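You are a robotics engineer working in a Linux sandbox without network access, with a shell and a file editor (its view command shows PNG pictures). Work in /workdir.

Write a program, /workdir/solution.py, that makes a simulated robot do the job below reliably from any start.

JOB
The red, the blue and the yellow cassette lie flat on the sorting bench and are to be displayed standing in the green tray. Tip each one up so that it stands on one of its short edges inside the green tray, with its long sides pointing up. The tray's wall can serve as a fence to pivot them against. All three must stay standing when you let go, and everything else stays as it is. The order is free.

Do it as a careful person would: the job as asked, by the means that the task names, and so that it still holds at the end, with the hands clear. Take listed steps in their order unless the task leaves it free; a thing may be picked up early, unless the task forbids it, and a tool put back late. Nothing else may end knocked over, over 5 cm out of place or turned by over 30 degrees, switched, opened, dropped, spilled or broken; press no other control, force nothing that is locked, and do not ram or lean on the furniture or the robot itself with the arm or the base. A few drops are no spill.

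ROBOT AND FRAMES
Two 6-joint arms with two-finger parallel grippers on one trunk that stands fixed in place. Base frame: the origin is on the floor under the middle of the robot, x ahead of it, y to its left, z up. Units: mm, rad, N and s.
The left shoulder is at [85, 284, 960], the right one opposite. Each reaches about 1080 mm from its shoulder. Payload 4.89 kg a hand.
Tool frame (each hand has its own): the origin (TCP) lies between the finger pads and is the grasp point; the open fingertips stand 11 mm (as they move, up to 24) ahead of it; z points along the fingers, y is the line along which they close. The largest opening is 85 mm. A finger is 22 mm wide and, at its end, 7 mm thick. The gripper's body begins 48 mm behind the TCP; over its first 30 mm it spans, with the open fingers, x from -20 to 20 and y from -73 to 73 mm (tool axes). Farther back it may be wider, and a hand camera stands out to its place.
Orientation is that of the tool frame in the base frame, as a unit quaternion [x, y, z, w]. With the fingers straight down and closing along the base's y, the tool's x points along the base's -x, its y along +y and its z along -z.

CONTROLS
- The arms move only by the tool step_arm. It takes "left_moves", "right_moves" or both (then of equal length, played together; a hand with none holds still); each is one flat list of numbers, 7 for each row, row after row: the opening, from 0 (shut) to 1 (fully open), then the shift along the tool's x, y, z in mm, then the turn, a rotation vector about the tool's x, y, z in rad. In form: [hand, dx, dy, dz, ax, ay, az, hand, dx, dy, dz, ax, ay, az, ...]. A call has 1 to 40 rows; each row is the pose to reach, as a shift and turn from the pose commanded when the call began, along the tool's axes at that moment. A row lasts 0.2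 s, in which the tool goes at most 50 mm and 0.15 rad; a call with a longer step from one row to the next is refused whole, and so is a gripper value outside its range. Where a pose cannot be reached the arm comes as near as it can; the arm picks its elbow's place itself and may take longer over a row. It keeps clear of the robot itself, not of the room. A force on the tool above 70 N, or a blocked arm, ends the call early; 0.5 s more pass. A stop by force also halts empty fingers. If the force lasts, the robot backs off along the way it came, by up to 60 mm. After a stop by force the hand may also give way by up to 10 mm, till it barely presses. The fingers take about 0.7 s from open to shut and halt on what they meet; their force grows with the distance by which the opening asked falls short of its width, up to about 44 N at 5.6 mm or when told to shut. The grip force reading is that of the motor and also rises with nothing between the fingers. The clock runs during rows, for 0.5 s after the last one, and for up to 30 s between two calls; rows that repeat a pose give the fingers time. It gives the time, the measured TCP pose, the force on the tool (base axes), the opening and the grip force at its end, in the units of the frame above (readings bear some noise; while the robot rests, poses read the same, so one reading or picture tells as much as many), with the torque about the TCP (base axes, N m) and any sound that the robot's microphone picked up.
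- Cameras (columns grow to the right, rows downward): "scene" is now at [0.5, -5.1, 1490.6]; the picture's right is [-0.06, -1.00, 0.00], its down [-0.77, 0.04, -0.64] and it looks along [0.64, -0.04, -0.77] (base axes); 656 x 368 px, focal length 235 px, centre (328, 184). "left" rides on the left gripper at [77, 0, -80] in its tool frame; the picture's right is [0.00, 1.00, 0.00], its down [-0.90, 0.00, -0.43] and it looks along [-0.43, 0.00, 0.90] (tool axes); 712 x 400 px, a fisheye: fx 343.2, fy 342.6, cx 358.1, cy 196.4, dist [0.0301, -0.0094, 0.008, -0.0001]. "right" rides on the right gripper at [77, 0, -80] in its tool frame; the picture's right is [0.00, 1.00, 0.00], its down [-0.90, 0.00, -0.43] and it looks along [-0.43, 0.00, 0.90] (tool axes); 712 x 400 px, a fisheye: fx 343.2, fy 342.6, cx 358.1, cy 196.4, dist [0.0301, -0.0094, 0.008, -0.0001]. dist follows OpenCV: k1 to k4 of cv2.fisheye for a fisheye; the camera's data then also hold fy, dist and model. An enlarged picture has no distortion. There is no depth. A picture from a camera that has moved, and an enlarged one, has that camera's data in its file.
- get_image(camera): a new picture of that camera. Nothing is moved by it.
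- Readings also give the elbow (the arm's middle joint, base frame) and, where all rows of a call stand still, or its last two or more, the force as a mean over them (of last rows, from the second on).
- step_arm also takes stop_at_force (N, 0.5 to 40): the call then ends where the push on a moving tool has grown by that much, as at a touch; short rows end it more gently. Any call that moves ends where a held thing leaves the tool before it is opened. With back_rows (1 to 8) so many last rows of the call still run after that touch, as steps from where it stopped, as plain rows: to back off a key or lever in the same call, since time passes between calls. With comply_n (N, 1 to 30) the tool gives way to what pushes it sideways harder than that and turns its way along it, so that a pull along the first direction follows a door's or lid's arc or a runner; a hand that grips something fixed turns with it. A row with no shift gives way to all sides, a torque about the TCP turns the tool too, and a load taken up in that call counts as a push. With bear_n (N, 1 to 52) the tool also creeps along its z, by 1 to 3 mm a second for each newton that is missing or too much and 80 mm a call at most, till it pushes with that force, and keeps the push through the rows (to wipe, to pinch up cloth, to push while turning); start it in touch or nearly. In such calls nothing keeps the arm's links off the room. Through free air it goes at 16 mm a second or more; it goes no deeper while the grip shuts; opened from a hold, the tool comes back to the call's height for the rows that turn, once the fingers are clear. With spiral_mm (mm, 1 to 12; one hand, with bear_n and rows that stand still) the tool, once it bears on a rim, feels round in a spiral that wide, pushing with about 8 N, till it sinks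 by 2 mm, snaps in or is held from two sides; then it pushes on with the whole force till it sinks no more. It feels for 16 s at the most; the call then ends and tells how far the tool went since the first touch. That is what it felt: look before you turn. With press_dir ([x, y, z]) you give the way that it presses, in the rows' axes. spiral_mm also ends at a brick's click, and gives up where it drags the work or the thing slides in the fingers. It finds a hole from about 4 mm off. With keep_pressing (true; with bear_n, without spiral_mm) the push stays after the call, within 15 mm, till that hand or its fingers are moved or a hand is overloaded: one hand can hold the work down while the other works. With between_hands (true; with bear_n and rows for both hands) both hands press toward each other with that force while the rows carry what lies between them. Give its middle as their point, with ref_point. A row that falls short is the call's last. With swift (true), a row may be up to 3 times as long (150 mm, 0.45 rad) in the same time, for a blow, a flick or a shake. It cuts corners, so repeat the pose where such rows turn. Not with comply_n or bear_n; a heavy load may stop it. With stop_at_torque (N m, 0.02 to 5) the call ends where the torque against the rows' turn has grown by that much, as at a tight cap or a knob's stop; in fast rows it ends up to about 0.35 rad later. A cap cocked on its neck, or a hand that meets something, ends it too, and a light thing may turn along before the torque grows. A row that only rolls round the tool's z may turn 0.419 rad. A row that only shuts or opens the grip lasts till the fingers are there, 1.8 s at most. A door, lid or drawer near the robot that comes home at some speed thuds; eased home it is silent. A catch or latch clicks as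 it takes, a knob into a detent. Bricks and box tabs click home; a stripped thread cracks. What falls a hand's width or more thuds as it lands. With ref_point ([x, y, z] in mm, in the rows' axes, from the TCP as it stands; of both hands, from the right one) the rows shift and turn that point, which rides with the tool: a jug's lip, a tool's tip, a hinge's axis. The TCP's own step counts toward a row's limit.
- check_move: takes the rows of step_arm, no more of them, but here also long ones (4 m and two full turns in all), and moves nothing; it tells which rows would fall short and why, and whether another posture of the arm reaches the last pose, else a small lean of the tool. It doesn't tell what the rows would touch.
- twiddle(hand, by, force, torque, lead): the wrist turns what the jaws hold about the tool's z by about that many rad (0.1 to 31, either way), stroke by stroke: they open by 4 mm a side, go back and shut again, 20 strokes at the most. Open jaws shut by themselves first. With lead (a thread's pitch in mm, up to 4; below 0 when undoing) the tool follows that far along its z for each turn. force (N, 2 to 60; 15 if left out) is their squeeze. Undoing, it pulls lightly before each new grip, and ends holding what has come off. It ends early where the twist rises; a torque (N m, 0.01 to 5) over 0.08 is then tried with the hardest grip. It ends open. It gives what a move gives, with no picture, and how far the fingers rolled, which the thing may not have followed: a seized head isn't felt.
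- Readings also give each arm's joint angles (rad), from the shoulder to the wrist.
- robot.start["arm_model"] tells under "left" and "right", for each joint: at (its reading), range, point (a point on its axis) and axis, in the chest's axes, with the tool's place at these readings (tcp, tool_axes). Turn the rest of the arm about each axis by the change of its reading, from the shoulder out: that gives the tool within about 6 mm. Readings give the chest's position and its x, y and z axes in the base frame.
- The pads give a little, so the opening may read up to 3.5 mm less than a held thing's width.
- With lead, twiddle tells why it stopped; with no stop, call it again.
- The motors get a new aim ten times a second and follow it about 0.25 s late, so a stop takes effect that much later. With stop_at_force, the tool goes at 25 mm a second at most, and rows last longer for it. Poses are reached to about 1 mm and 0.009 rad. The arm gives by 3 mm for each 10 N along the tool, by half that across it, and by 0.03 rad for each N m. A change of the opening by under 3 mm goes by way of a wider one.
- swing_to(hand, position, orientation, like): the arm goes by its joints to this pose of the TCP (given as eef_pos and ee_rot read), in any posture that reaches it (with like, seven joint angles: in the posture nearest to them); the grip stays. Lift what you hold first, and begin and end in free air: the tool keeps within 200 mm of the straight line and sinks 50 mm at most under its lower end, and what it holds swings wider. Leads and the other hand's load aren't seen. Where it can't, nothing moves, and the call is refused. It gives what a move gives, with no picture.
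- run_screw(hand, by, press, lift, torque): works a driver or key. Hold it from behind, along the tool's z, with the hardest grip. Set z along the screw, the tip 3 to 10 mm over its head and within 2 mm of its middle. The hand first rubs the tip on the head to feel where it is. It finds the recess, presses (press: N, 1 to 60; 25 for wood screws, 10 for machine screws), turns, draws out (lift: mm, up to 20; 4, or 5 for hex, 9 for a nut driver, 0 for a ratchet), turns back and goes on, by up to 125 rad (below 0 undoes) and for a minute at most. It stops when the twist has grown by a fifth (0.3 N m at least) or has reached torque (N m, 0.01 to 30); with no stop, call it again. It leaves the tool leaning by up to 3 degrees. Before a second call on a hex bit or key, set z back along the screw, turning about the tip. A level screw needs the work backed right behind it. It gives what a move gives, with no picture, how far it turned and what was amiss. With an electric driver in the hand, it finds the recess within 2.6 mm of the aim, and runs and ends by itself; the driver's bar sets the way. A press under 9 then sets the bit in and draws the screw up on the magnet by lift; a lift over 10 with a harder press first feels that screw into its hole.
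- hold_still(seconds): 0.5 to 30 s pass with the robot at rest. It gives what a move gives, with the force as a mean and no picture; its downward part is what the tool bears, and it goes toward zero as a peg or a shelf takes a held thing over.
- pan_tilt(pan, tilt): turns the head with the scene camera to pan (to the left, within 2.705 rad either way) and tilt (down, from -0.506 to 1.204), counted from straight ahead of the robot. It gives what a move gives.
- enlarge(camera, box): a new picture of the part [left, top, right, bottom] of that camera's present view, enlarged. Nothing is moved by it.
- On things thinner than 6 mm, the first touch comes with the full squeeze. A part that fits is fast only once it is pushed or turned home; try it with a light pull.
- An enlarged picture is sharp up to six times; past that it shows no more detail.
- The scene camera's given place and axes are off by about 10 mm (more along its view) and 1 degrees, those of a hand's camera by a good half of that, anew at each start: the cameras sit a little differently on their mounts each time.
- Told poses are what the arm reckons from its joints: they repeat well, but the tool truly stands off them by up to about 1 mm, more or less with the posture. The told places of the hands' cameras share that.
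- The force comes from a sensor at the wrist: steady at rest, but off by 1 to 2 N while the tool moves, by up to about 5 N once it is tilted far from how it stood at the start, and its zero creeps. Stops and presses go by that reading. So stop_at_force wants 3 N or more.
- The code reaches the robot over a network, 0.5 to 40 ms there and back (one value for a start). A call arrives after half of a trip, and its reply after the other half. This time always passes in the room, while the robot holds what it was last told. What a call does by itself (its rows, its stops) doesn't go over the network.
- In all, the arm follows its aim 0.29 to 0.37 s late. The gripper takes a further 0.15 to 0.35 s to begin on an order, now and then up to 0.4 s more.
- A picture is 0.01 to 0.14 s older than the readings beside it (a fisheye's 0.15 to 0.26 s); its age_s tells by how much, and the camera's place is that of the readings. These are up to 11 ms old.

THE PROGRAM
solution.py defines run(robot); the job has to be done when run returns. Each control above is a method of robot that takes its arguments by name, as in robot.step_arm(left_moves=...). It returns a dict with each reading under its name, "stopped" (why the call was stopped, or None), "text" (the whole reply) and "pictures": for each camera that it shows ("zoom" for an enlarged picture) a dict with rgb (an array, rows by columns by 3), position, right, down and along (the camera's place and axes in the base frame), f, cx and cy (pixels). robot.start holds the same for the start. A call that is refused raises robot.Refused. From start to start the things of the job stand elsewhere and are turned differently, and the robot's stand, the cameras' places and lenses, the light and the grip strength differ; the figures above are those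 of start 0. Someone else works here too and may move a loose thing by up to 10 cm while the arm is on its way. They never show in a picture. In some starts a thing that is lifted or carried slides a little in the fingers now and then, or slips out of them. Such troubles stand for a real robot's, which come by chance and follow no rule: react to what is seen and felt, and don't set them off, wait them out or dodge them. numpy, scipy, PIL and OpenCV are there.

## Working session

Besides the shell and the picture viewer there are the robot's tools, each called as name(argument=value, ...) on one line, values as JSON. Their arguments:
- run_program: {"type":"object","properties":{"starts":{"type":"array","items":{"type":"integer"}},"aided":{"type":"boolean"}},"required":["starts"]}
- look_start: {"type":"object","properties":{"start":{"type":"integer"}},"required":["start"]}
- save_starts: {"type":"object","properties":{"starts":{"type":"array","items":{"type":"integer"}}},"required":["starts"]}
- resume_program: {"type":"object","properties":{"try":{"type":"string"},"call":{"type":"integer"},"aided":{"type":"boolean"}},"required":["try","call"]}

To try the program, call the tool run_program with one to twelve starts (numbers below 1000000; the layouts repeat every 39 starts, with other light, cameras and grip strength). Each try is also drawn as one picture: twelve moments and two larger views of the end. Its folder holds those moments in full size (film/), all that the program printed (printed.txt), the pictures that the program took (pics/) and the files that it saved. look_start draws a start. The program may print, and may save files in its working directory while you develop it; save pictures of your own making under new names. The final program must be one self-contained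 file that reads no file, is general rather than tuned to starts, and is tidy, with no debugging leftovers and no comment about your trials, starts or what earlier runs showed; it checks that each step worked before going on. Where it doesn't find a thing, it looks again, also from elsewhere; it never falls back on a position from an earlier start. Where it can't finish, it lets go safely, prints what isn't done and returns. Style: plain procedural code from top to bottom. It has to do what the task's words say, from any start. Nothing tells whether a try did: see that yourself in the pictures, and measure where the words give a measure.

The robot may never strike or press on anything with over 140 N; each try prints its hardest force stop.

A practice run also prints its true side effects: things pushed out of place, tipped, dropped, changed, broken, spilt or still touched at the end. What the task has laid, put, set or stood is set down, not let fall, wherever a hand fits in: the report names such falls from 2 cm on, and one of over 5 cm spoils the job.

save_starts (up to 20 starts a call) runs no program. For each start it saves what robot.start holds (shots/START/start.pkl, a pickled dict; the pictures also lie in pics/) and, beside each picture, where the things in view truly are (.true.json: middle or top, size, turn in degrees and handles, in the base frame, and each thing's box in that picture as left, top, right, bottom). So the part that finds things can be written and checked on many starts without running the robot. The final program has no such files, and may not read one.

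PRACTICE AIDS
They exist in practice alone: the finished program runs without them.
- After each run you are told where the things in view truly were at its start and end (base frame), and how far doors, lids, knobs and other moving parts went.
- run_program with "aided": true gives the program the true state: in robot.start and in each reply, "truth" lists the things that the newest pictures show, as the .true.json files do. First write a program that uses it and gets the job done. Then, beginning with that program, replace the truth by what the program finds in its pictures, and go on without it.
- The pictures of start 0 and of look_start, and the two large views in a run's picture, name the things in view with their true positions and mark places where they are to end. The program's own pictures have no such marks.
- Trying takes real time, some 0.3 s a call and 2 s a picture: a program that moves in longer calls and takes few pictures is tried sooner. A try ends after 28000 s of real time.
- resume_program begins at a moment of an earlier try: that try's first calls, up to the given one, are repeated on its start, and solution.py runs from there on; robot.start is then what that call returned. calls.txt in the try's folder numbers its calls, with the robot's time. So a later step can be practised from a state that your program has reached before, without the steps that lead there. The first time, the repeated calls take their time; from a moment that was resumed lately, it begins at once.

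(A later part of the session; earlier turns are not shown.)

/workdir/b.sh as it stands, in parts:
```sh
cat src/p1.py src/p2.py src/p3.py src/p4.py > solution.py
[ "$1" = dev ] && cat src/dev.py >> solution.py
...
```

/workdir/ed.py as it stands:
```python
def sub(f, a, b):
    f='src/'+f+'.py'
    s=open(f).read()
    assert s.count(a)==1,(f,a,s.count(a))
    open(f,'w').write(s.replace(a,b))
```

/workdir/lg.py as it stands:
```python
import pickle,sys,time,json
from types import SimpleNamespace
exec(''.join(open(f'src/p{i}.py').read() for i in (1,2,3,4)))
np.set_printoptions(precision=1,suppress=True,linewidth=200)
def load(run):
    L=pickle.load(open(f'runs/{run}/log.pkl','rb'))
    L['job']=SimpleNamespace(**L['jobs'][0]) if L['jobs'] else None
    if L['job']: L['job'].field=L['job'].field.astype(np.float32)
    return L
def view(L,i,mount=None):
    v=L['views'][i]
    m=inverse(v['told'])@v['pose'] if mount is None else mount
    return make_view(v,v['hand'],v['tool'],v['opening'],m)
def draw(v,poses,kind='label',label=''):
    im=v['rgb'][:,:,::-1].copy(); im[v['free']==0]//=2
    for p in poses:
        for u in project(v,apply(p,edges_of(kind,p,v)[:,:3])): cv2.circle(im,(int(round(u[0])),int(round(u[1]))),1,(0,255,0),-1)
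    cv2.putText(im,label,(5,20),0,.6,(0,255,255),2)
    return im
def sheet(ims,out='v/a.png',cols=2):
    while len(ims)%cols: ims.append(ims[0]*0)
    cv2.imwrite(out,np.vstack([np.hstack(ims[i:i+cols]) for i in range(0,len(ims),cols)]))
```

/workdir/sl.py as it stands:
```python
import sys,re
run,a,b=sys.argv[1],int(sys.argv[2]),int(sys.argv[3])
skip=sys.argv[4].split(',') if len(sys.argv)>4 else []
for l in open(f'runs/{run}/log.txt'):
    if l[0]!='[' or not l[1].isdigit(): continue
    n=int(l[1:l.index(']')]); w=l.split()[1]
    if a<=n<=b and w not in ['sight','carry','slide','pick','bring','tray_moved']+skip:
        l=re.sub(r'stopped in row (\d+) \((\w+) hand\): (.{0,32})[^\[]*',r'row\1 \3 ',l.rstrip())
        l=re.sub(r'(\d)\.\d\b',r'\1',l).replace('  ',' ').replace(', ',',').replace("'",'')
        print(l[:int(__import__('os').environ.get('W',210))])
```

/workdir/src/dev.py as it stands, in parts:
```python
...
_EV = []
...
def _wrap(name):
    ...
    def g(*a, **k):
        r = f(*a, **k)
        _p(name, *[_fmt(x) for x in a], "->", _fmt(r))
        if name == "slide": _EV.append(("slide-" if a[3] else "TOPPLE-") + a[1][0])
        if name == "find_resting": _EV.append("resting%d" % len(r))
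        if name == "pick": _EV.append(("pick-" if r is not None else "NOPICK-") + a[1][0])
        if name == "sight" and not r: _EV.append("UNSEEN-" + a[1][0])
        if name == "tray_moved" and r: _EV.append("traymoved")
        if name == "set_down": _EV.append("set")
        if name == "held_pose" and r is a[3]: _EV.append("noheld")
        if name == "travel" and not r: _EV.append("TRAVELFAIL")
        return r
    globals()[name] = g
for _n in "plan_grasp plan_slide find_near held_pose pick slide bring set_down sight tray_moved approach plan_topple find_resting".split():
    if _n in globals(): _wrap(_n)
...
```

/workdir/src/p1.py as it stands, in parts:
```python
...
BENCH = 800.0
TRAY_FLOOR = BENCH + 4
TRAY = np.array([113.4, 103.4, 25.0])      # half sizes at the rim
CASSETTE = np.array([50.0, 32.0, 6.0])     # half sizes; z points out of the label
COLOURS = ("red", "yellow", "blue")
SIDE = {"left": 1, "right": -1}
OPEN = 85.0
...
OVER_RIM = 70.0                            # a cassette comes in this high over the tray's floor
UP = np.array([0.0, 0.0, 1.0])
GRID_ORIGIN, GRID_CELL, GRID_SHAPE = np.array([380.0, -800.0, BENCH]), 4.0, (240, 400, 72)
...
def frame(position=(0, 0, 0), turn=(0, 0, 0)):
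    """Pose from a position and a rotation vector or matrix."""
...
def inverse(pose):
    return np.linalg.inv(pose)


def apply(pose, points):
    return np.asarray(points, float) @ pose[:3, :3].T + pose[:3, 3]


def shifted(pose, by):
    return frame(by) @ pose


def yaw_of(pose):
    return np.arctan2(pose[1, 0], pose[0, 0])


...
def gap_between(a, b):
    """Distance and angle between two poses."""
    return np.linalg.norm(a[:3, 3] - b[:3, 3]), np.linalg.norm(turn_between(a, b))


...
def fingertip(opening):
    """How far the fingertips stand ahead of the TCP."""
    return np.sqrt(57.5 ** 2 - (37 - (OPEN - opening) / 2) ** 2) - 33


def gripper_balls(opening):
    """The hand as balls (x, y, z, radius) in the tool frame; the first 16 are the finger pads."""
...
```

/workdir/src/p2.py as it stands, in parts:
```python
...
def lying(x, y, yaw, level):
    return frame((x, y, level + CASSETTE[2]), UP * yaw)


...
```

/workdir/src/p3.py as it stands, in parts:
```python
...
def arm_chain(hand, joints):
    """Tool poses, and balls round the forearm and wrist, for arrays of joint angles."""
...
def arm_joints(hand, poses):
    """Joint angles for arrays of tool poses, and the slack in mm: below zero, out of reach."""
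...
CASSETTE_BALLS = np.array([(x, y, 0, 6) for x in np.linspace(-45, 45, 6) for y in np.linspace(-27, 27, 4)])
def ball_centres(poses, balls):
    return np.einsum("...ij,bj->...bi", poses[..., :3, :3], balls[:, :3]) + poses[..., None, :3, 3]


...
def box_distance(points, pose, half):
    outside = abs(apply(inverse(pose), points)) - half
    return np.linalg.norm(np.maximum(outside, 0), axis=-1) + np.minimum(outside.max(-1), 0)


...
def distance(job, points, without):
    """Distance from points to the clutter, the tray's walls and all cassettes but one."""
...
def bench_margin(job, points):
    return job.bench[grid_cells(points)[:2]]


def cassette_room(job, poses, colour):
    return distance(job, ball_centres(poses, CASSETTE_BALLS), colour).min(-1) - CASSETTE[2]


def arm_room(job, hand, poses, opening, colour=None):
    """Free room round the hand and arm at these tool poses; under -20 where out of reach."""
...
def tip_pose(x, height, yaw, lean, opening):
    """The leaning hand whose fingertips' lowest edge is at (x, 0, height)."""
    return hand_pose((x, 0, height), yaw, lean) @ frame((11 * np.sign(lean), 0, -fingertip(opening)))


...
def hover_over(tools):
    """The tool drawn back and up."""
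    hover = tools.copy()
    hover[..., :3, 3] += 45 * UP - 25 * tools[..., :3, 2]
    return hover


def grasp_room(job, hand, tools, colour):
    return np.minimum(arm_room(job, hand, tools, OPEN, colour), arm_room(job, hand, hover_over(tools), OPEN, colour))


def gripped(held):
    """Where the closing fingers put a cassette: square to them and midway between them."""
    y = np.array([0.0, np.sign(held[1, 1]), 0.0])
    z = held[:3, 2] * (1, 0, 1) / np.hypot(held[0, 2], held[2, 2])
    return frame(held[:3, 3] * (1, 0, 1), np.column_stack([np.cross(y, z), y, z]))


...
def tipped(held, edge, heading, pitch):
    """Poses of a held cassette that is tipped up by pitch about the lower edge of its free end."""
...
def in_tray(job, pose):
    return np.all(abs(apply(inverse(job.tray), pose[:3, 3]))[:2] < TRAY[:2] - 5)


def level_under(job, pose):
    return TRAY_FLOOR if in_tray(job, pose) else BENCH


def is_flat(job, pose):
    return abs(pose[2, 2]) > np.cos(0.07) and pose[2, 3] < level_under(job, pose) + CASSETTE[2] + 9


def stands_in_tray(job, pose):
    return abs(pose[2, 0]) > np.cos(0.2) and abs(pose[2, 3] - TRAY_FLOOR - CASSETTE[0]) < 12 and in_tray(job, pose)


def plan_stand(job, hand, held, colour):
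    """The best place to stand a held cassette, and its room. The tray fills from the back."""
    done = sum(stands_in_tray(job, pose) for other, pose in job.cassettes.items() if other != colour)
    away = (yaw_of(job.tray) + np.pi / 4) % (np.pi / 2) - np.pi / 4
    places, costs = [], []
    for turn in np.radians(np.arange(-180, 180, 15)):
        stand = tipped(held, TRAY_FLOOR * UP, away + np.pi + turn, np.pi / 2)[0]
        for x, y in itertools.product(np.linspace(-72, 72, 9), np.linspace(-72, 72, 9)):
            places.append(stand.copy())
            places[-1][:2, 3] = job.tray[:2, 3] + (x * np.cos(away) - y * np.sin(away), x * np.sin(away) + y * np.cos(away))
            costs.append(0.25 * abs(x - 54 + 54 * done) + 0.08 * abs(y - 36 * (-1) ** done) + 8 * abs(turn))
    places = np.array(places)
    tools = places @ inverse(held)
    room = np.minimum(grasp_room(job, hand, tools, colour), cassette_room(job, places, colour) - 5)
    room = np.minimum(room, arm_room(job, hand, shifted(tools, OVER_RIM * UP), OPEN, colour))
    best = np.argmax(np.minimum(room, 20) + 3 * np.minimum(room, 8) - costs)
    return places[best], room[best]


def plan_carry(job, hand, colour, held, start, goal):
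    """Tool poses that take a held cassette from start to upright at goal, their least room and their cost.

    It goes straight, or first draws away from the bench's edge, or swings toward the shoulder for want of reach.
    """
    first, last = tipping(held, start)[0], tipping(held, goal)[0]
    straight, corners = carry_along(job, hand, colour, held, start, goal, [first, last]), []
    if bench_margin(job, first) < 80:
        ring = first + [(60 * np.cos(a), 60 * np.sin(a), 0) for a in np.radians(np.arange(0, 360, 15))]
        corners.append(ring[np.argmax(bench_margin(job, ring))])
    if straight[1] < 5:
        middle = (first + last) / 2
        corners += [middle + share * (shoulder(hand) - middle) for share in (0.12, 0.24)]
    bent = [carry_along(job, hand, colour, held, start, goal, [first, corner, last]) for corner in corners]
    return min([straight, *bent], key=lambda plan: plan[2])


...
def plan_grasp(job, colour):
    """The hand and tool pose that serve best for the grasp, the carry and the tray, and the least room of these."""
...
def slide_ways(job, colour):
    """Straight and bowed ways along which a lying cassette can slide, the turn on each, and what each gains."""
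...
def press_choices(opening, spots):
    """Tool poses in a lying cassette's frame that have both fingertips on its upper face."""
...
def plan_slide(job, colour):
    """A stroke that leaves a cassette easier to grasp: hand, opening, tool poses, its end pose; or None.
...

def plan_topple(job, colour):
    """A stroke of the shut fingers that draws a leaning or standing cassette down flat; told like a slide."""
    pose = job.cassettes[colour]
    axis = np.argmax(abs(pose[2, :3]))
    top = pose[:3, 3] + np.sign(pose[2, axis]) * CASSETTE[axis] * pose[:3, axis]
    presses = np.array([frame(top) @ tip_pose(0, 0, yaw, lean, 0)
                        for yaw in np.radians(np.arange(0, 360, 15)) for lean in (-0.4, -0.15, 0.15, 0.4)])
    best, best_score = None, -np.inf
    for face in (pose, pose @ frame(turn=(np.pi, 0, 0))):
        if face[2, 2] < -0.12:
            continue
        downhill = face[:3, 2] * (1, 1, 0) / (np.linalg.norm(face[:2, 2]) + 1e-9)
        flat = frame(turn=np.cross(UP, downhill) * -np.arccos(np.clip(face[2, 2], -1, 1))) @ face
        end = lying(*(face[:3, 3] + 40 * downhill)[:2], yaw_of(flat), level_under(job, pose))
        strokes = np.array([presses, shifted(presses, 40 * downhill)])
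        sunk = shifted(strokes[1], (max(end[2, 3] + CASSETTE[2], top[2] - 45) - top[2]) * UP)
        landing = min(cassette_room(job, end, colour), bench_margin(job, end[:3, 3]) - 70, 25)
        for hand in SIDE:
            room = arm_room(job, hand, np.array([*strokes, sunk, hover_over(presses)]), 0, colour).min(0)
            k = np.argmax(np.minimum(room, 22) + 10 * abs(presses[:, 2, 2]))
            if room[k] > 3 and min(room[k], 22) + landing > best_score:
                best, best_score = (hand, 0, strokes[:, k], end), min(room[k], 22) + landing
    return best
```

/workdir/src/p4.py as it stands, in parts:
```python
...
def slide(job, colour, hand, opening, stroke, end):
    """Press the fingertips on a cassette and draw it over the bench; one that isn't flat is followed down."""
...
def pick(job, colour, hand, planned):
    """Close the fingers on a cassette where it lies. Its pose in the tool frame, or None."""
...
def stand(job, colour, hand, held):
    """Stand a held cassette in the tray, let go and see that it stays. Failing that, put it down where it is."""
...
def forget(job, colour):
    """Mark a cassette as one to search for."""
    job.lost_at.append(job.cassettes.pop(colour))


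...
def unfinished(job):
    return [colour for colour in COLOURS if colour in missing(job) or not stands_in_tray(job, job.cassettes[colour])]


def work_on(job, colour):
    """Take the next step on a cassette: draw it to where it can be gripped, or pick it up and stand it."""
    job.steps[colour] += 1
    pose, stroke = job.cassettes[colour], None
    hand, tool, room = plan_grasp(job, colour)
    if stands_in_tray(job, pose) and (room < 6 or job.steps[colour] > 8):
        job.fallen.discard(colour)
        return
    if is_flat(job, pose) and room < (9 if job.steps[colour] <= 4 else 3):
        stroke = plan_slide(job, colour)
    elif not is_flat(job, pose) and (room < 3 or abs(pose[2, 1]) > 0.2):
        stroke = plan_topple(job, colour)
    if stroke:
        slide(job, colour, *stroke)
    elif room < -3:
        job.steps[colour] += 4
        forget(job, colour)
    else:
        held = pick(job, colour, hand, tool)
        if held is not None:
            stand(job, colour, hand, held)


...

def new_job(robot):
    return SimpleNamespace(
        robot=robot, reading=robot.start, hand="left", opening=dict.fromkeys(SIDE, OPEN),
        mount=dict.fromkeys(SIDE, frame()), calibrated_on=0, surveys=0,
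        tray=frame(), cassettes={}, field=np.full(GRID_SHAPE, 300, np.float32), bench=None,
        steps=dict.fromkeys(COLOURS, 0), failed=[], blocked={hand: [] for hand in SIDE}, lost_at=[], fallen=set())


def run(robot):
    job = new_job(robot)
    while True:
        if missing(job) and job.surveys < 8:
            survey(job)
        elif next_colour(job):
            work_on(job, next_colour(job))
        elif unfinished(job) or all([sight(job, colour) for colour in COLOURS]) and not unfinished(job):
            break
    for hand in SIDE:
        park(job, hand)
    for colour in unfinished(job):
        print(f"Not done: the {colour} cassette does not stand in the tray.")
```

run_program(starts=[9,17,16,24,27,28], aided=true)

```text
start 9: the program ran to its end; ended at 685 s after 643 calls; force stops 0; side effects: none; picture: runs/021_start9/film.png
truly, at the start (base frame, mm): cassette middle [810.0, 399.0, 806.0], turned 160.0 degrees; sell tray top [833.0, -30.0, 804.0], turned -92.0 degrees; cassette middle [815.0, -315.0, 806.0], turned -132.0 degrees; cassette middle [1032.0, -155.0, 806.0], turned -116.0 degrees; tray middle [833.0, -30.0, 825.0], turned -92.0 degrees; battery tester contact slider middle [987.0, -325.0, 837.0], slid to 0.0 (shut 0.0, open 13.0); battery middle [950.0, -440.0, 825.0], turned -33.0 degrees
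truly, at the end (base frame, mm): cassette middle [831.0, -64.0, 854.0], turned -2.0 degrees; sell tray top [833.0, -30.0, 804.0], turned -92.0 degrees; cassette middle [890.0, 5.0, 854.0], turned 1.0 degrees; cassette middle [1115.0, -167.0, 806.0], turned -115.0 degrees
truly, parts that move: battery tester contact slider slides from 0 (shut) to 13 (open) mm: 0 at the start, 0 to 0 on the way, 0 at the end; disc cleaner lid turns from 0 (shut) to 100 (open) degrees: -0 at the start, -0 to -0 on the way, -0 at the end; hinged disc case lid turns from 0 (shut) to 120 (open) degrees: -0 at the start, -0 to -0 on the way, -0 at the end; disc cleaner crank turns from 0 (shut) to 360 (open) degrees: 0 at the start, 0 to 0 on the way, 0 at the end; cassette rewinder lid turns from 0 (shut) to 100 (open) degrees: -0 at the start, -0 to -0 on the way, -0 at the end; cassette rewinder crank turns from 0 (shut) to 360 (open) degrees: 0 at the start, 0 to 0 on the way, 0 at the end; mantel clock winding key turns from 0 (shut) to 360 (open) degrees: 0 at the start, 0 to 0 on the way, 0 at the end; music box lid turns from 0 (shut) to 100 (open) degrees: -0 at the start, -0 to -0 on the way, -0 at the end
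Not done: the yellow cassette does not stand in the tray.
survey3 tilts slide-y survey3 tilts pick-b LETFALL resting3 survey3 tilts pick-b set pick-r DROP LETFALL survey3 tilts pick-r set survey3 tilts survey3 tilts

start 17: the program ran to its end; ended at 752 s after 652 calls; force stops 0; side effects: none; picture: runs/021_start17/film.png
truly, at the start (base frame, mm): cassette middle [780.0, 323.0, 806.0], turned 55.0 degrees; sell tray top [714.0, 84.0, 804.0], turned -25.0 degrees; cassette middle [757.0, -274.0, 806.0], turned -101.0 degrees; cassette middle [1038.0, -153.0, 806.0], turned 77.0 degrees; battery tester contact slider middle [937.0, -325.0, 837.0], slid to 0.0 (shut 0.0, open 13.0); tray middle [714.0, 84.0, 825.0], turned -25.0 degrees; battery middle [900.0, -440.0, 825.0], turned -33.0 degrees; battery tester middle [960.0, -290.0, 825.0], turned -90.0 degrees; battery middle [900.0, -476.0, 825.0], turned -56.0 degrees; battery middle [940.0, -440.0, 825.0], turned -71.0 degrees; battery middle [900.0, -512.0, 825.0], turned -47.0 degrees; battery middle [940.0, -476.0, 825.0], turned -59.0 degrees; battery middle [940.0, -512.0, 825.0], turned -23.0 degrees
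truly, at the end (base frame, mm): cassette middle [697.0, 54.0, 854.0], turned 87.0 degrees; sell tray top [714.0, 84.0, 804.0], turned -25.0 degrees; cassette middle [678.0, 142.0, 854.0], turned 60.0 degrees; cassette middle [776.0, 95.0, 854.0], turned -93.0 degrees
truly, parts that move: battery tester contact slider slides from 0 (shut) to 13 (open) mm: 0 at the start, 0 to 0 on the way, 0 at the end; disc cleaner lid turns from 0 (shut) to 100 (open) degrees: -0 at the start, -0 to -0 on the way, -0 at the end; disc cleaner crank turns from 0 (shut) to 360 (open) degrees: 0 at the start, 0 to 0 on the way, 0 at the end; hinged disc case lid turns from 0 (shut) to 120 (open) degrees: -0 at the start, -0 to -0 on the way, -0 at the end; cassette rewinder lid turns from 0 (shut) to 100 (open) degrees: -0 at the start, -0 to -0 on the way, -0 at the end; cassette rewinder crank turns from 0 (shut) to 360 (open) degrees: 0 at the start, 0 to 0 on the way, 0 at the end; music box lid turns from 0 (shut) to 100 (open) degrees: -0 at the start, -0 to -0 on the way, -0 at the end; music box crank turns from 0 (shut) to 360 (open) degrees: 0 at the start, 0 to 0 on the way, 0 at the end
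survey3 tilts slide-y pick-y DROP LETFALL survey3 tilts pick-y DROP resting4 survey3 tilts90@50 pick-y set pick-r LETFALL UNSEEN-y resting6 survey3 tilts pick-r set pick-b LETFALL resting3 survey3 tilts90@50 pick-b set

start 16: the program ran to its end; ended at 609 s after 536 calls; force stops 0; side effects: none; picture: runs/021_start16/film.png
truly, at the start (base frame, mm): cassette middle [700.0, 318.0, 806.0], turned -95.0 degrees; sell tray top [755.0, 79.0, 804.0], turned -1.0 degrees; cassette middle [795.0, -287.0, 806.0], turned 117.0 degrees; cassette middle [924.0, -103.0, 806.0], turned 105.0 degrees; tray middle [755.0, 79.0, 825.0], turned -1.0 degrees; battery tester contact slider middle [937.0, -325.0, 837.0], slid to 0.0 (shut 0.0, open 13.0)
truly, at the end (base frame, mm): cassette middle [699.0, 116.0, 854.0], turned -171.0 degrees; sell tray top [755.0, 79.0, 804.0], turned -1.0 degrees; cassette middle [755.0, 43.0, 854.0], turned -107.0 degrees; cassette middle [825.0, 115.0, 854.0], turned -107.0 degrees
truly, parts that move: battery tester contact slider slides from 0 (shut) to 13 (open) mm: 0 at the start, 0 to 0 on the way, 0 at the end; disc cleaner lid turns from 0 (shut) to 100 (open) degrees: -0 at the start, -0 to -0 on the way, -0 at the end; hinged disc case lid turns from 0 (shut) to 120 (open) degrees: -0 at the start, -0 to -0 on the way, -0 at the end; disc cleaner crank turns from 0 (shut) to 360 (open) degrees: 0 at the start, 0 to 0 on the way, 0 at the end; cassette rewinder lid turns from 0 (shut) to 100 (open) degrees: -0 at the start, -0 to -0 on the way, -0 at the end; cassette rewinder crank turns from 0 (shut) to 360 (open) degrees: 0 at the start, 0 to 0 on the way, 0 at the end; music box lid turns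 from 0 (shut) to 100 (open) degrees: -0 at the start, -0 to -0 on the way, -0 at the end; music box crank turns from 0 (shut) to 360 (open) degrees: 0 at the start, 0 to 0 on the way, 0 at the end
survey3 tilts pick-y LETFALL survey3 tilts0@10 slide-y pick-y set pick-b LETFALL resting3 survey3 tilts90@50 pick-b set NOPICK-r NOPICK-r pick-r LETFALL survey3 tilts pick-r set

start 24: the program ran to its end; ended at 662 s after 578 calls; force stops 0; side effects: none; picture: runs/021_start24/film.png
truly, at the start (base frame, mm): cassette middle [696.0, 355.0, 806.0], turned -163.0 degrees; sell tray top [785.0, 13.0, 804.0], turned 13.0 degrees; cassette middle [822.0, -289.0, 806.0], turned 173.0 degrees; cassette middle [998.0, -20.0, 806.0], turned 126.0 degrees; tray middle [785.0, 13.0, 825.0], turned 13.0 degrees
truly, at the end (base frame, mm): cassette middle [724.0, 35.0, 854.0], turned -164.0 degrees; sell tray top [785.0, 13.0, 804.0], turned 13.0 degrees; cassette middle [791.0, -24.0, 854.0], turned 82.0 degrees; cassette middle [847.0, 63.0, 854.0], turned -98.0 degrees
truly, parts that move: hinged disc case lid turns from 0 (shut) to 120 (open) degrees: -0 at the start, -0 to -0 on the way, -0 at the end; disc cleaner lid turns from 0 (shut) to 100 (open) degrees: -0 at the start, -0 to -0 on the way, -0 at the end; disc cleaner crank turns from 0 (shut) to 360 (open) degrees: 0 at the start, 0 to 0 on the way, 0 at the end; cassette rewinder lid turns from 0 (shut) to 100 (open) degrees: -0 at the start, -0 to -0 on the way, -0 at the end; cassette rewinder crank turns from 0 (shut) to 360 (open) degrees: 0 at the start, 0 to 0 on the way, 0 at the end; battery tester contact slider slides from 0 (shut) to 13 (open) mm: 0 at the start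, 0 to 0 on the way, 0 at the end; mantel clock second hand turns from 0 (shut) to 360 (open) degrees: 0 at the start, 0 to 0 on the way, 0 at the end; mantel clock winding key turns from 0 (shut) to 360 (open) degrees: 0 at the start, 0 to 0 on the way, 0 at the end
survey3 tilts slide-y pick-y LETFALL survey3 tilts0@10 DROP slide-y pick-y set slide-b pick-b LETFALL resting2 survey3 tilts90@32 TOPPLE-b pick-b set pick-r LETFALL survey3 tilts NOPICK-b pick-r noheld set

start 27: the program ran to its end; ended at 696 s after 566 calls; force stops 0; side effects: none; picture: runs/021_start27/film.png
truly, at the start (base frame, mm): cassette middle [709.0, 379.0, 806.0], turned -34.0 degrees; sell tray top [733.0, 64.0, 804.0], turned 22.0 degrees; cassette middle [749.0, -196.0, 806.0], turned 65.0 degrees; cassette middle [949.0, -103.0, 806.0], turned 176.0 degrees; tray middle [733.0, 64.0, 825.0], turned 22.0 degrees; battery tester contact slider middle [937.0, -275.0, 837.0], slid to 0.0 (shut 0.0, open 13.0); battery middle [900.0, -390.0, 825.0], turned -33.0 degrees; battery tester middle [960.0, -240.0, 825.0], turned -90.0 degrees; battery middle [900.0, -426.0, 825.0], turned -56.0 degrees; battery middle [940.0, -390.0, 825.0], turned -71.0 degrees; battery middle [900.0, -462.0, 825.0], turned -47.0 degrees
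truly, at the end (base frame, mm): cassette middle [669.0, 76.0, 854.0], turned 12.0 degrees; sell tray top [733.0, 64.0, 804.0], turned 22.0 degrees; cassette middle [745.0, 29.0, 854.0], turned -62.0 degrees; cassette middle [769.0, 118.0, 854.0], turned 117.0 degrees
truly, parts that move: battery tester contact slider slides from 0 (shut) to 13 (open) mm: 0 at the start, 0 to 0 on the way, 0 at the end; hinged disc case lid turns from 0 (shut) to 120 (open) degrees: -0 at the start, -0 to -0 on the way, -0 at the end; disc cleaner crank turns from 0 (shut) to 360 (open) degrees: 0 at the start, 0 to 0 on the way, 0 at the end; disc cleaner lid turns from 0 (shut) to 100 (open) degrees: -0 at the start, -0 to -0 on the way, -0 at the end; cassette rewinder lid turns from 0 (shut) to 100 (open) degrees: -0 at the start, -0 to -0 on the way, -0 at the end; cassette rewinder crank turns from 0 (shut) to 360 (open) degrees: 0 at the start, 0 to 0 on the way, 0 at the end; mantel clock winding key turns from 0 (shut) to 360 (open) degrees: 0 at the start, 0 to 0 on the way, 0 at the end; music box lid turns from 0 (shut) to 100 (open) degrees: -0 at the start, -0 to -0 on the way, -0 at the end
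survey3 tilts pick-y LETFALL resting2 survey3 tilts180@10 slide-y pick-y noheld set pick-b LETFALL survey3 tilts pick-b set pick-r LETFALL resting2 survey3 tilts90@32 TOPPLE-r pick-r set

start 28: the program ran to its end; ended at 1192 s after 1004 calls; force stops 0; side effects: none; picture: runs/021_start28/film.png
truly, at the start (base frame, mm): cassette middle [700.0, 293.0, 806.0], turned -178.0 degrees; sell tray top [804.0, 7.0, 804.0], turned 98.0 degrees; cassette middle [770.0, -392.0, 806.0], turned -61.0 degrees; cassette middle [977.0, -110.0, 806.0], turned 107.0 degrees; tray middle [804.0, 7.0, 825.0], turned 98.0 degrees; battery middle [950.0, -390.0, 825.0], turned -33.0 degrees; battery middle [950.0, -426.0, 825.0], turned -56.0 degrees; battery middle [950.0, -462.0, 825.0], turned -47.0 degrees
truly, at the end (base frame, mm): cassette middle [799.0, 25.0, 854.0], turned 176.0 degrees; sell tray top [804.0, 8.0, 804.0], turned 98.0 degrees; cassette middle [804.0, -54.0, 810.0], turned 9.0 degrees; cassette middle [852.0, 49.0, 854.0], turned 176.0 degrees
truly, parts that move: hinged disc case lid turns from 0 (shut) to 120 (open) degrees: -0 at the start, -0 to -0 on the way, -0 at the end; disc cleaner lid turns from 0 (shut) to 100 (open) degrees: -0 at the start, -0 to -0 on the way, -0 at the end; disc cleaner crank turns from 0 (shut) to 360 (open) degrees: 0 at the start, 0 to 0 on the way, 0 at the end; cassette rewinder lid turns from 0 (shut) to 100 (open) degrees: -0 at the start, -0 to -0 on the way, -0 at the end; cassette rewinder crank turns from 0 (shut) to 360 (open) degrees: 0 at the start, 0 to 0 on the way, 0 at the end; battery tester contact slider slides from 0 (shut) to 13 (open) mm: 0 at the start, 0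 to 0 on the way, 0 at the end; mantel clock winding key turns from 0 (shut) to 360 (open) degrees: 0 at the start, 0 to 0 on the way, 0 at the end; mantel clock second hand turns from 0 (shut) to 360 (open) degrees: 0 at the start, 0 to 0 on the way, 0 at the end
Not done: the blue cassette does not stand in the tray.
survey3 tilts slide-y pick-y LETFALL resting3 survey3 tilts180@10 DROP slide-y pick-y set pick-b LETFALL resting3 survey3 tilts90@50 pick-b set pick-r LETFALL resting2 survey3 tilts90@36 TOPPLE-r survey3 tilts0@10/0@10 slide-b survey3 tilts0@10/0@10 survey3 tilts0@10/0@10 slide-r pick-r set slide-b survey3 tilts0@10
```

```bash
cd /workdir && W=170 python3 sl.py 021_start9 85 185 find_near,approach | sed 's/look #[0-9]* \(left\|right\) <[^>]*>/look/' | head; cat > t30.py <<'E'
from sv import *
L=load('021_start9'); job=SimpleNamespace(**L['jobs'][-1]); job.field=job.field.astype(np.float32); colour='yellow'
pose=job.cassettes[colour]; print(pose[:3,3])
ways,turns,gains=slide_ways(job,colour); print(len(ways),np.sort(gains)[::-1][:10])
for opening, along in ((70, [0]), (20, [0, -15, 15, -28, 28]),(20,[-40,40])):
    presses = press_choices(opening, [(x, 0) for x in along] + [(0, -12), (0, 12)])
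    for hand in SIDE:
        tools=pose@presses
        sl=arm_joints(hand,tools)[1]
        r=arm_room(job,hand,tools,opening,colour); h=arm_room(job,hand,hover_over(tools),opening,colour)
        print(opening,hand,len(tools),'reach',(sl>0).sum(),sl.max().round(),'room',np.sort(r)[::-1][:5],'both',np.sort(np.minimum(r,h))[::-1][:5])
im=cv2.applyColorMap(np.uint8(np.clip((job.field[...,:30]<1).sum(2)*8,0,255)),cv2.COLORMAP_TURBO)
im=cv2.resize(im,None,fx=4,fy=4,interpolation=0)
def px(p): return (int((p[1]+800)),int(p[0]-380))
for p,h in [(job.tray,TRAY)]+[(p,CASSETTE) for p in job.cassettes.values()]:
    cv2.polylines(im,[np.array([px(apply(p,h*(a,b,0))) for a,b in ((1,1),(1,-1),(-1,-1),(-1,1))])],True,(255,255,255))
cv2.imwrite('v/a.png',im[200:900,300:1100][::-1,::-1])
E
python3 t30.py
```

```text
[91] look 20 [(c,[810,399,806],160,0),(c,[815,-315,806],-132,0),(c,[1032,-155,806],-116,0),(t,[833,-30,825],-92,0)]
[98] look 20 [(c,[810,399,806],160,0),(c,[815,-315,806],-132,0),(c,[1115,-167,806],-115,0),(t,[833,-30,825],-92,0)]
[98] plan_grasp yellow -> (right,<1096,-205,818 yaw65 xz65 zz-0.42>,-65)
[98] plan_slide yellow -> None
[98] survey from view 28
[182] survey {red: <811,400,806 yaw159 xz0 zz1.00>,yellow: <1115,-166,806 yaw-115 xz0 zz1.00>,blue: <814,-314,806 yaw-132 xz0 zz1.00>} <832,-28,825 yaw88 xz0 zz1.00> [arr
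[182]  truth {(810,399,806): 0,(815,-315,806): 0,(1115,-167,806): 0}
[182] plan_grasp blue -> (right,<794,-335,821 yaw48 xz45 zz-0.71>,26)
[1115.4 -166.3  806. ]
578 [101.4 101.3 101.3  99.5  99.3  99.3  94.5  94.3  94.3  91. ]
70 left 304 reach 0 -120.0 room [-139.7 -140.4 -144.3 -146.5 -151.2] both [-139.7 -140.4 -144.3 -146.5 -151.2]
70 right 304 reach 0 -8.0 room [-28.5 -31.2 -37.5 -39.9 -40.2] both [-28.5 -31.2 -37.5 -39.9 -40.2]
20 left 2016 reach 0 -113.0 room [-133.1 -133.8 -138.  -140.2 -143.7] both [-133.1 -133.8 -138.  -140.2 -143.7]
20 right 2016 reach 5 8.0 room [  0.3  -1.1  -8.6 -10.4 -14.1] both [  0.3  -1.1  -8.6 -10.4 -14.1]
20 left 672 reach 0 -113.0 room [-133.1 -133.8 -138.  -140.2 -145.4] both [-133.1 -133.8 -138.  -140.2 -145.4]
20 right 672 reach 1 5.0 room [  0.3 -22.2 -25.  -26.6 -26.7] both [  0.3 -22.2 -25.  -26.6 -26.7]
```

View /workdir/v/a.png

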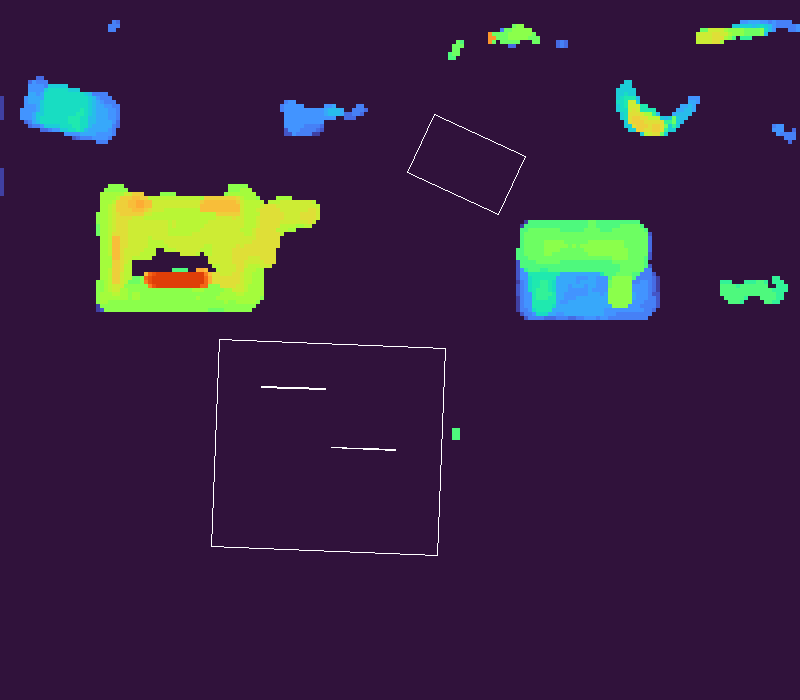

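```bash
cd /workdir && python3 - <<'E'
from ed import sub
sub('p3','''def press_choices(opening, spots):''','''def press_choices(opening, spots, leans):''')
sub('p3','''for yaw in range(0, 360, 10) for lean in (-40, -30, -12, 12, 25, 35, 45, 52)])''','''for yaw in range(0, 360, 10) for lean in leans])''')
sub('p3','''    Only widely set fingertips can turn it.
''','''    Only widely set fingertips can turn it. A hand that lies nearly flat reaches farthest and is the last resort.
''')
sub('p3','''    for opening, along in ((70, [0]), (20, [0, -15, 15, -28, 28])):
        presses = press_choices(opening, [(x, 0) for x in along] + [(0, -12), (0, 12)])
''','''    middle, steep = [(0, 0), (0, -12), (0, 12)], (-40, -30, -12, 12, 25, 35, 45, 52)
    for opening, spots, leans in ((70, middle, steep), (20, middle + [(x, 0) for x in (-28, -15, 15, 28)], steep),
                                  (10, itertools.product((-33, -16, 0, 16, 33), (-17, 0, 17)), (52, 60, 68, 75))):
        if best and leans != steep:
            break
        presses = press_choices(opening, spots, leans)
''')
E
W=150 python3 sl.py 021_start28 500 1010 find_near,approach,look,held_pose,set_down,find_resting,ring | grep -v 'survey\|stop' | tail -18; cat > t31.py <<'E'
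from sv import *
L=load('021_start9'); job=SimpleNamespace(**L['jobs'][0]); job.field=job.field.astype(np.float32); colour='yellow'
for x,y,yaw in ((1115,-167,65),(1115,-167,0),(1135,-150,90),(1150,-200,90),(1160,-120,20),(1180,-200,90),(1100,-80,90),(1100,-40,90)):
    job.cassettes[colour]=lying(x,y,np.radians(yaw),BENCH); t=time.time(); b=plan_slide(job,colour)
    print(x,y,yaw,'room',cassette_room(job,job.cassettes[colour],colour).round(), None if b is None else (b[0],b[1],'lean',np.degrees(np.arcsin(b[2][0][2,0])).round(),b[3][:2,3].round()),round(time.time()-t,1))
E
python3 t31.py
```

```text
[565] plan_slide red -> None
[655]  truth {(770,23,810): 0,(855,-30,810): 0,(852,49,854): 90}
[655] plan_grasp blue -> (left,<833,-33,826 yaw9 xz25 zz-0.91>,-7)
[655] plan_slide blue -> (right,20,arr(9,4,4),<855,-54,810 yaw9 xz0 zz1.00>)
[671] plan_grasp blue -> (left,<827,-57,826 yaw9 xz40 zz-0.77>,-5)
[671] plan_slide blue -> None
[761]  truth {(770,23,810): 0,(854,-53,810): 0,(852,49,854): 90}
[761] plan_grasp blue -> (left,<826,-57,826 yaw9 xz40 zz-0.77>,-5)
[761] plan_slide blue -> None
[851]  truth {(770,23,810): 0,(854,-53,810): 0,(852,49,854): 90}
[851] plan_grasp red -> (left,<766,1,826 yaw83 xz25 zz-0.91>,-8)
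[851] plan_slide red -> (left,70,arr(9,4,4),<769,22,810 yaw128 xz0 zz1.00>)
[869] plan_grasp red -> (right,<783,0,826 yaw126 xz35 zz-0.82>,11)
[895] plan_grasp blue -> (left,<821,-58,826 yaw9 xz35 zz-0.82>,-11)
[895] plan_slide blue -> (right,20,arr(9,4,4),<803,-53,810 yaw9 xz0 zz1.00>)
[911] plan_grasp blue -> (left,<782,-57,826 yaw9 xz25 zz-0.91>,-6)
[911] plan_slide blue -> None
[1002]  truth {(799,25,854): 90,(804,-54,810): 0,(852,49,854): 90}
1115 -167 65 room 23.0 ('right', 10, 'lean', np.float64(52.0), array([1065., -142.])) 1.0
1115 -167 0 room 25.0 None 0.9
1135 -150 90 room 51.0 None 0.8
1150 -200 90 room 52.0 None 1.0
1160 -120 20 room 30.0 None 0.9
1180 -200 90 room 23.0 None 0.9
1100 -80 90 room 10.0 ('right', 10, 'lean', np.float64(52.0), array([ 975., -155.])) 1.0
1100 -40 90 room -6.0 None 1.1
```

```bash
cd /workdir && cat > t32.py <<'E'
from sv import *
L=load('021_start9'); job=SimpleNamespace(**L['jobs'][0]); F=job.field.astype(np.float32); colour='yellow'
for name,field in (('free',F*0+300),('clutter',F)):
  job.field=field
  for lean in (35,45,52,56,60,65,70):
    xs=np.arange(1040,1200,4.); yaws=np.arange(-60,90,5)
    T=np.array([[frame((x,-170,BENCH))@tip_pose(0,12,np.radians(y),np.radians(lean),10) for y in yaws] for x in xs])
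    r=np.minimum(arm_room(job,'right',T,10,colour),arm_room(job,'right',hover_over(T),10,colour))
    out=[]
    for lim in (6,0):
        ok=np.argwhere(r>lim)
        out.append((xs[ok[-1][0]],yaws[ok[-1][1]],r[tuple(ok[-1])].round()) if len(ok) else None)
    print(name,lean,[tuple(map(float,o)) if o else o for o in out])
E
python3 t32.py
```

```text
free 35 [(1072.0, 25.0, 39.0), (1072.0, 25.0, 39.0)]
free 45 [(1100.0, 20.0, 36.0), (1100.0, 20.0, 36.0)]
free 52 [(1112.0, 25.0, 25.0), (1112.0, 25.0, 25.0)]
free 56 [(1108.0, 35.0, 8.0), (1116.0, 25.0, 4.0)]
free 60 [(1076.0, 55.0, 9.0), (1084.0, 50.0, 1.0)]
free 65 [(1056.0, 65.0, 10.0), (1056.0, 65.0, 10.0)]
free 70 [None, None]
clutter 35 [(1072.0, 25.0, 15.0), (1072.0, 25.0, 15.0)]
clutter 45 [(1100.0, 20.0, 10.0), (1100.0, 20.0, 10.0)]
clutter 52 [None, (1096.0, 25.0, 1.0)]
clutter 56 [None, (1044.0, 25.0, 2.0)]
clutter 60 [None, None]
clutter 65 [None, None]
clutter 70 [None, None]
```

```bash
cd /workdir && python3 - <<'E'
s=open('src/p3.py').read()
a=s.index('def press_choices'); b=s.index('def plan_topple')
s=s[:a]+'''def press_choices(opening, spots, leans):
    """Tool poses in a lying cassette's frame that have both fingertips on its upper face."""
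    presses = np.array([frame((*spot, 0)) @ tip_pose(0, CASSETTE[2], np.radians(yaw), np.radians(lean), opening)
                        for spot in spots for yaw in range(0, 360, 10) for lean in leans])
    middle = presses[:, :3, 3] + fingertip(opening) * presses[:, :3, 2]
    middle -= 11 * np.sign(presses[:, 2, :1]) * presses[:, :3, 0]
    spread = abs(presses[:, :2, 1]) * (opening / 2 + 3.5)
    return presses[np.all(abs(middle[:, :2]) + spread < CASSETTE[:2] - 6, axis=1)]


def plan_slide(job, colour):
    """A stroke that leaves a cassette easier to grasp: hand, opening, tool poses, its end pose; or None.

    Only widely set fingertips can turn it. The last resort is to draw it by its rim, with little room to spare.
    """
    ways, turns, gains = slide_ways(job, colour)
    best, best_score = None, 2
    middle, leans = [(0, 0), (0, -12), (0, 12)], (-40, -30, -12, 12, 25, 35, 45, 52)
    rim = list(itertools.product((-40, -20, 0, 20, 40), (-22, 0, 22)))
    for opening, presses, least in ((70, press_choices(70, middle, leans), 6),
                                    (20, press_choices(20, middle + [(x, 0) for x in (-28, -15, 15, 28)], leans), 6),
                                    (0, press_choices(0, rim, (12, 30, 40, 45, 49, 53)), 2)):
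        for hand in SIDE if opening or not best else ():
            tools = ways[0, 0] @ presses
            usable = presses[grasp_room(job, hand, tools, colour, opening) > least]
            for i in np.argsort(-gains):
                if gains[i] <= best_score or not len(usable):
                    break
                if turns[i] and opening < 70:
                    continue
                strokes = ways[i] @ usable[:, None]
                with_lift = np.concatenate([strokes, hover_over(strokes[:, -1:])], 1)
                room = arm_room(job, hand, with_lift, opening, colour).min(1)
                score = gains[i] - 0.6 * np.maximum(22 - room, 0) - 0.05 * np.linalg.norm(usable[:, :2, 3], axis=1)
                k = np.argmax(np.where(room > least, score, -np.inf))
                if room[k] > least and score[k] > best_score:
                    best, best_score = (hand, opening, strokes[k], ways[i, -1]), score[k]
    return best


'''+s[b:]
open('src/p3.py','w').write(s)
from ed import sub
sub('p3','''def grasp_room(job, hand, tools, colour):
    return np.minimum(arm_room(job, hand, tools, OPEN, colour), arm_room(job, hand, hover_over(tools), OPEN, colour))''','''def grasp_room(job, hand, tools, colour, opening=OPEN):
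    return np.minimum(*(arm_room(job, hand, poses, opening, colour) for poses in (tools, hover_over(tools))))''')
E
python3 t31.py; cat > t33.py <<'E'
from sv import *
L=load('021_start9'); job=SimpleNamespace(**L['jobs'][0]); job.field=job.field.astype(np.float32); colour='yellow'
for x,lean,yaw in ((1075,40,20),(1095,45,20),(1105,49,20),(1110,53,20),(1105,49,30)):
    T=frame((x,-170,BENCH))@tip_pose(0,12,np.radians(yaw),np.radians(lean),0)
    q,sl=arm_joints('right',T); arm=arm_chain('right',q)[1]; b=gripper_balls(0)
    print(x,lean,sl.round(),'hand',(distance(job,ball_centres(T,b),colour)-b[:,3]).min().round(),'arm',(distance(job,arm,colour)-54).round(),arm[:,2].round())
E
python3 t33.py
```

```text
1115 -167 65 room 23.0 ('right', 0, 'lean', np.float64(40.0), array([1040.,  -92.])) 1.2
1115 -167 0 room 25.0 ('right', 0, 'lean', np.float64(40.0), array([1040.,  -92.])) 1.1
1135 -150 90 room 51.0 None 1.0
1150 -200 90 room 52.0 None 0.9
1160 -120 20 room 30.0 None 1.0
1180 -200 90 room 23.0 None 1.0
1100 -80 90 room 10.0 ('right', 0, 'lean', np.float64(45.0), array([ 975., -155.])) 1.0
1100 -40 90 room -6.0 ('right', 0, 'lean', np.float64(49.0), array([1000., -140.])) 1.1
1075 40 2.0 hand 15.0 arm [ 98. 108. 128. 163.  95.  94.  77. 104.] [ 960.  974.  989. 1005.  960.  960.  945.  982.]
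1095 45 1.0 hand 10.0 arm [ 79.  86. 105. 139.  74.  73.  58.  91.] [939. 952. 964. 979. 939. 939. 922. 963.]
1105 49 0.0 hand 8.0 arm [ 64.  68.  88. 124.  60.  55.  39.  82.] [921. 934. 947. 963. 921. 921. 902. 947.]
1110 53 -1.0 hand 2.0 arm [ 47.  52.  75. 115.  48.  36.  19.  72.] [902. 917. 932. 950. 902. 902. 883. 930.]
1105 49 -1.0 hand -3.0 arm [ 56.  72.  91. 126.  49.  60.  40.  80.] [924. 934. 945. 957. 924. 924. 906. 949.]
```

```bash
cd /workdir && python3 - <<'E'
from ed import sub
s=open('src/p3.py').read()
a=s.index('def plan_stand'); b=s.index('def plan_carry')
s=s[:a]+'''def down_in_tray(job):
    """The cassettes that lie or lean in the tray and are still to be taken up."""
    return [colour for colour, pose in job.cassettes.items()
            if in_tray(job, pose) and not stands_in_tray(job, pose) and job.steps[colour] < MOST_STEPS]


def stand_spots(job, colour):
    """Spots to stand a cassette on, their costs, and the heading of the tray's back.

    The tray fills from the back. While another cassette is down in it, the spots are on the bench round it.
    """
    away = (yaw_of(job.tray) + np.pi / 4) % (np.pi / 2) - np.pi / 4
    floor = frame((*job.tray[:2, 3], TRAY_FLOOR), away * UP)
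    if set(down_in_tray(job)) - {colour}:
        spots = apply(floor, [(r * np.cos(a), r * np.sin(a), BENCH - TRAY_FLOOR)
                              for r in (250, 300, 350) for a in np.radians(np.arange(0, 360, 12))])
        return spots, np.maximum(130 - bench_margin(job, spots), 0) + 0.05 * abs(spots[:, 0] - 750), away
    done = sum(stands_in_tray(job, pose) for other, pose in job.cassettes.items() if other != colour)
    x, y = np.mgrid[-72:73:18, -72:73:18].reshape(2, -1)
    costs = 0.25 * abs(x - 54 + 54 * done) + 0.08 * abs(y - 36 * (-1) ** done)
    return apply(floor, np.column_stack([x, y, 0 * x])), costs, away


def plan_stand(job, hand, held, colour):
    """The best place to stand a held cassette, and its room."""
    spots, costs, away = stand_spots(job, colour)
    turns = np.radians(np.arange(-180, 180, 15))
    places = np.vstack([[tipped(held, (0, 0, 0), away + np.pi + turn, np.pi / 2)[0]] * len(spots) for turn in turns])
    places[:, :3, 3] = np.tile(spots + CASSETTE[0] * UP, (len(turns), 1))
    tools = places @ inverse(held)
    room = np.minimum(grasp_room(job, hand, tools, colour), cassette_room(job, places, colour) - 5)
    room = np.minimum(room, arm_room(job, hand, shifted(tools, OVER_RIM * UP), OPEN, colour))
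    best = np.argmax(np.minimum(room, 20) + 3 * np.minimum(room, 8) - (costs + 8 * abs(turns[:, None])).ravel())
    return places[best], room[best]


'''+s[b:]
a=s.index('def plan_topple')
s=s[:a]+'''def plan_topple(job, colour):
    """A stroke of the shut fingers that draws a leaning or standing cassette down flat, clear of the others."""
    pose, level = job.cassettes[colour], level_under(job, job.cassettes[colour])
    axis = np.argmax(abs(pose[2, :3]))
    top = pose[:3, 3] + np.sign(pose[2, axis]) * CASSETTE[axis] * pose[:3, axis]
    presses = np.array([frame(top) @ tip_pose(0, 0, yaw, lean, 0)
                        for yaw in np.radians(np.arange(0, 360, 15)) for lean in (-0.4, -0.15, 0.15, 0.4)])
    standing = [other for name, other in job.cassettes.items() if name != colour and stands_in_tray(job, other)]
    best, best_score = None, -np.inf
    for face in (pose, pose @ frame(turn=(np.pi, 0, 0))):
        downhill = face[:3, 2] * (1, 1, 0) / (np.linalg.norm(face[:2, 2]) + 1e-9)
        flat = frame(turn=np.cross(downhill, UP) * np.arccos(np.clip(face[2, 2], -1, 1))) @ face
        end = lying(*(face[:2, 3] + (face[2, 3] - level + 8) * downhill[:2]), yaw_of(flat), level)
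        outline = ball_centres(end, CASSETTE_BALLS)
        if face[2, 2] < -0.12 or any(box_distance(outline, other, CASSETTE).min() < 18 for other in standing):
            continue
        strokes = np.array([presses, shifted(presses, 35 * downhill)])
        sunk = shifted(strokes[1], max(level + 2 * CASSETTE[2] - top[2], -45) * UP)
        landing = min(cassette_room(job, end, colour), bench_margin(job, end[:3, 3]) - 70, 25)
        for hand in SIDE:
            room = np.minimum(arm_room(job, hand, np.array([*strokes, sunk, hover_over(presses)]), 0, colour).min(0), 22)
            k = np.argmax(room + 10 * abs(presses[:, 2, 2]))
            if room[k] > 3 and room[k] + landing > best_score:
                best, best_score = (hand, 0, strokes[:, k], end), room[k] + landing
    return best
'''
open('src/p3.py','w').write(s)
sub('p1','''UP = np.array''','''MOST_STEPS, MOST_SURVEYS = 18, 10          # a cassette is given up after so many
UP = np.array''')
s=open('src/p4.py').read()
a=s.index('def work_on'); b=s.index('def new_job')
s=s[:a]+'''def move(job, colour, hand, tool):
    held = pick(job, colour, hand, tool)
    if held is not None:
        stand(job, colour, hand, held)


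def make_room(job, beside):
    """Take the standing cassette that is nearest to a pose out of the tray. False if none can be gripped."""
    standing = [colour for colour in COLOURS if colour not in unfinished(job)]
    for colour in sorted(standing, key=lambda colour: gap_between(job.cassettes[colour], beside)[0]):
        hand, tool, room = plan_grasp(job, colour)
        if room > 2:
            move(job, colour, hand, tool)
            return True
    return False


def work_on(job, colour):
    """Take the next step on a cassette: draw it to where it can be gripped, or pick it up and stand it."""
    job.steps[colour] += 1
    pose, stroke = job.cassettes[colour], None
    hand, tool, room = plan_grasp(job, colour)
    if stands_in_tray(job, pose) and (room < 6 or job.steps[colour] > 8):
        job.fallen.discard(colour)
        return
    if is_flat(job, pose):
        stroke = plan_slide(job, colour) if room < (9 if job.steps[colour] <= 4 else 3) else None
    elif room < 3 or abs(pose[2, 1]) > 0.2:
        stroke = plan_topple(job, colour)
    if stroke:
        slide(job, colour, *stroke)
    elif room < 3 and colour in down_in_tray(job) and make_room(job, pose):
        return
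    elif room < -3:
        job.steps[colour] += 4
        forget(job, colour)
    else:
        move(job, colour, hand, tool)


def next_colour(job):
    """One that is down in the tray, else the farthest; one that gives trouble waits. None if there is none to try.

    One that fell and happens to stand in the tray is also taken up again, to be set down properly.
    """
    wanted = {*unfinished(job), *job.fallen}
    colours = [colour for colour in job.cassettes if colour in wanted and job.steps[colour] < MOST_STEPS]
    return min(down_in_tray(job) or colours, default=None,
               key=lambda colour: (job.steps[colour] // 5, -job.cassettes[colour][0, 3]))


'''+s[b:]
s=s.replace('job.surveys < 8','job.surveys < MOST_SURVEYS')
open('src/p4.py','w').write(s)
sub('dev','plan_topple find_resting','plan_topple find_resting make_room')
sub('dev','''        if name == "find_resting"''','''        if name == "make_room": _EV.append("MADEROOM" if r else "noroom")
        if name == "find_resting"''')
E
cat > t34.py <<'E'
from sv import *
L=load('021_start28')
def show(job,c):
    t=time.time();hand,tool,room=plan_grasp(job,c); held=inverse(tool)@job.cassettes[c]; pl,r=plan_stand(job,hand,held,c)
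    print(c,job.cassettes[c][:3,3],hand,'lean',round(np.degrees(np.arcsin(tool[2,0]))),'room',round(room),'place',pl[:3,3],round(r),round(time.time()-t,1))
for k in (3,4,-1):
    job=SimpleNamespace(**L['jobs'][k]); job.field=job.field.astype(np.float32); job.steps=dict.fromkeys(COLOURS,0)
    print(k,down_in_tray(job))
    for c in job.cassettes:
        show(job,c)
        if c in down_in_tray(job) and not is_flat(job,job.cassettes[c]): print('topple',plan_topple(job,c) is not None)
for c in [c for c in job.cassettes if c not in down_in_tray(job)]:
    del job.cassettes[c]; b=plan_slide(job,'blue'); print('without',c,b and b[3][:2,3]); 
E
python3 t34.py
```

```text
3 ['red']
yellow [855.4  53.4 844.8] left lean -29 room 15 place [790.5 357.9 850. ] 105 0.7
blue [809.4 -28.2 853.2] right lean -45 room 23 place [ 813.1 -241.7  850. ] 67 0.7
red [744.6  17.1 832.2] left lean -7 room -20 place [745.1  36.2 854. ] 29 0.1
topple False
4 ['blue', 'red']
yellow [855.   52.9 844.8] left lean -49 room 16 place [791.9 357.9 850. ] 74 0.5
blue [855.  -29.9 810. ] left lean 25 room -7 place [793.6 308.  850. ] 17 0.1
red [769.7  22.6 810. ] left lean 25 room -8 place [793.6 308.  850. ] 17 0.1
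-1 ['blue']
yellow [855.6  52.9 844.8] left lean -6 room 15 place [791.3 358.3 850. ] 103 0.3
red [800.7  26.7 850.5] left lean -44 room 20 place [791.3 358.3 850. ] 67 0.4
blue [804.1 -53.8 810. ] left lean 25 room -7 place [745.6  36.6 854. ] 16 0.1
without yellow None
without red [829.1  -3.8]
```

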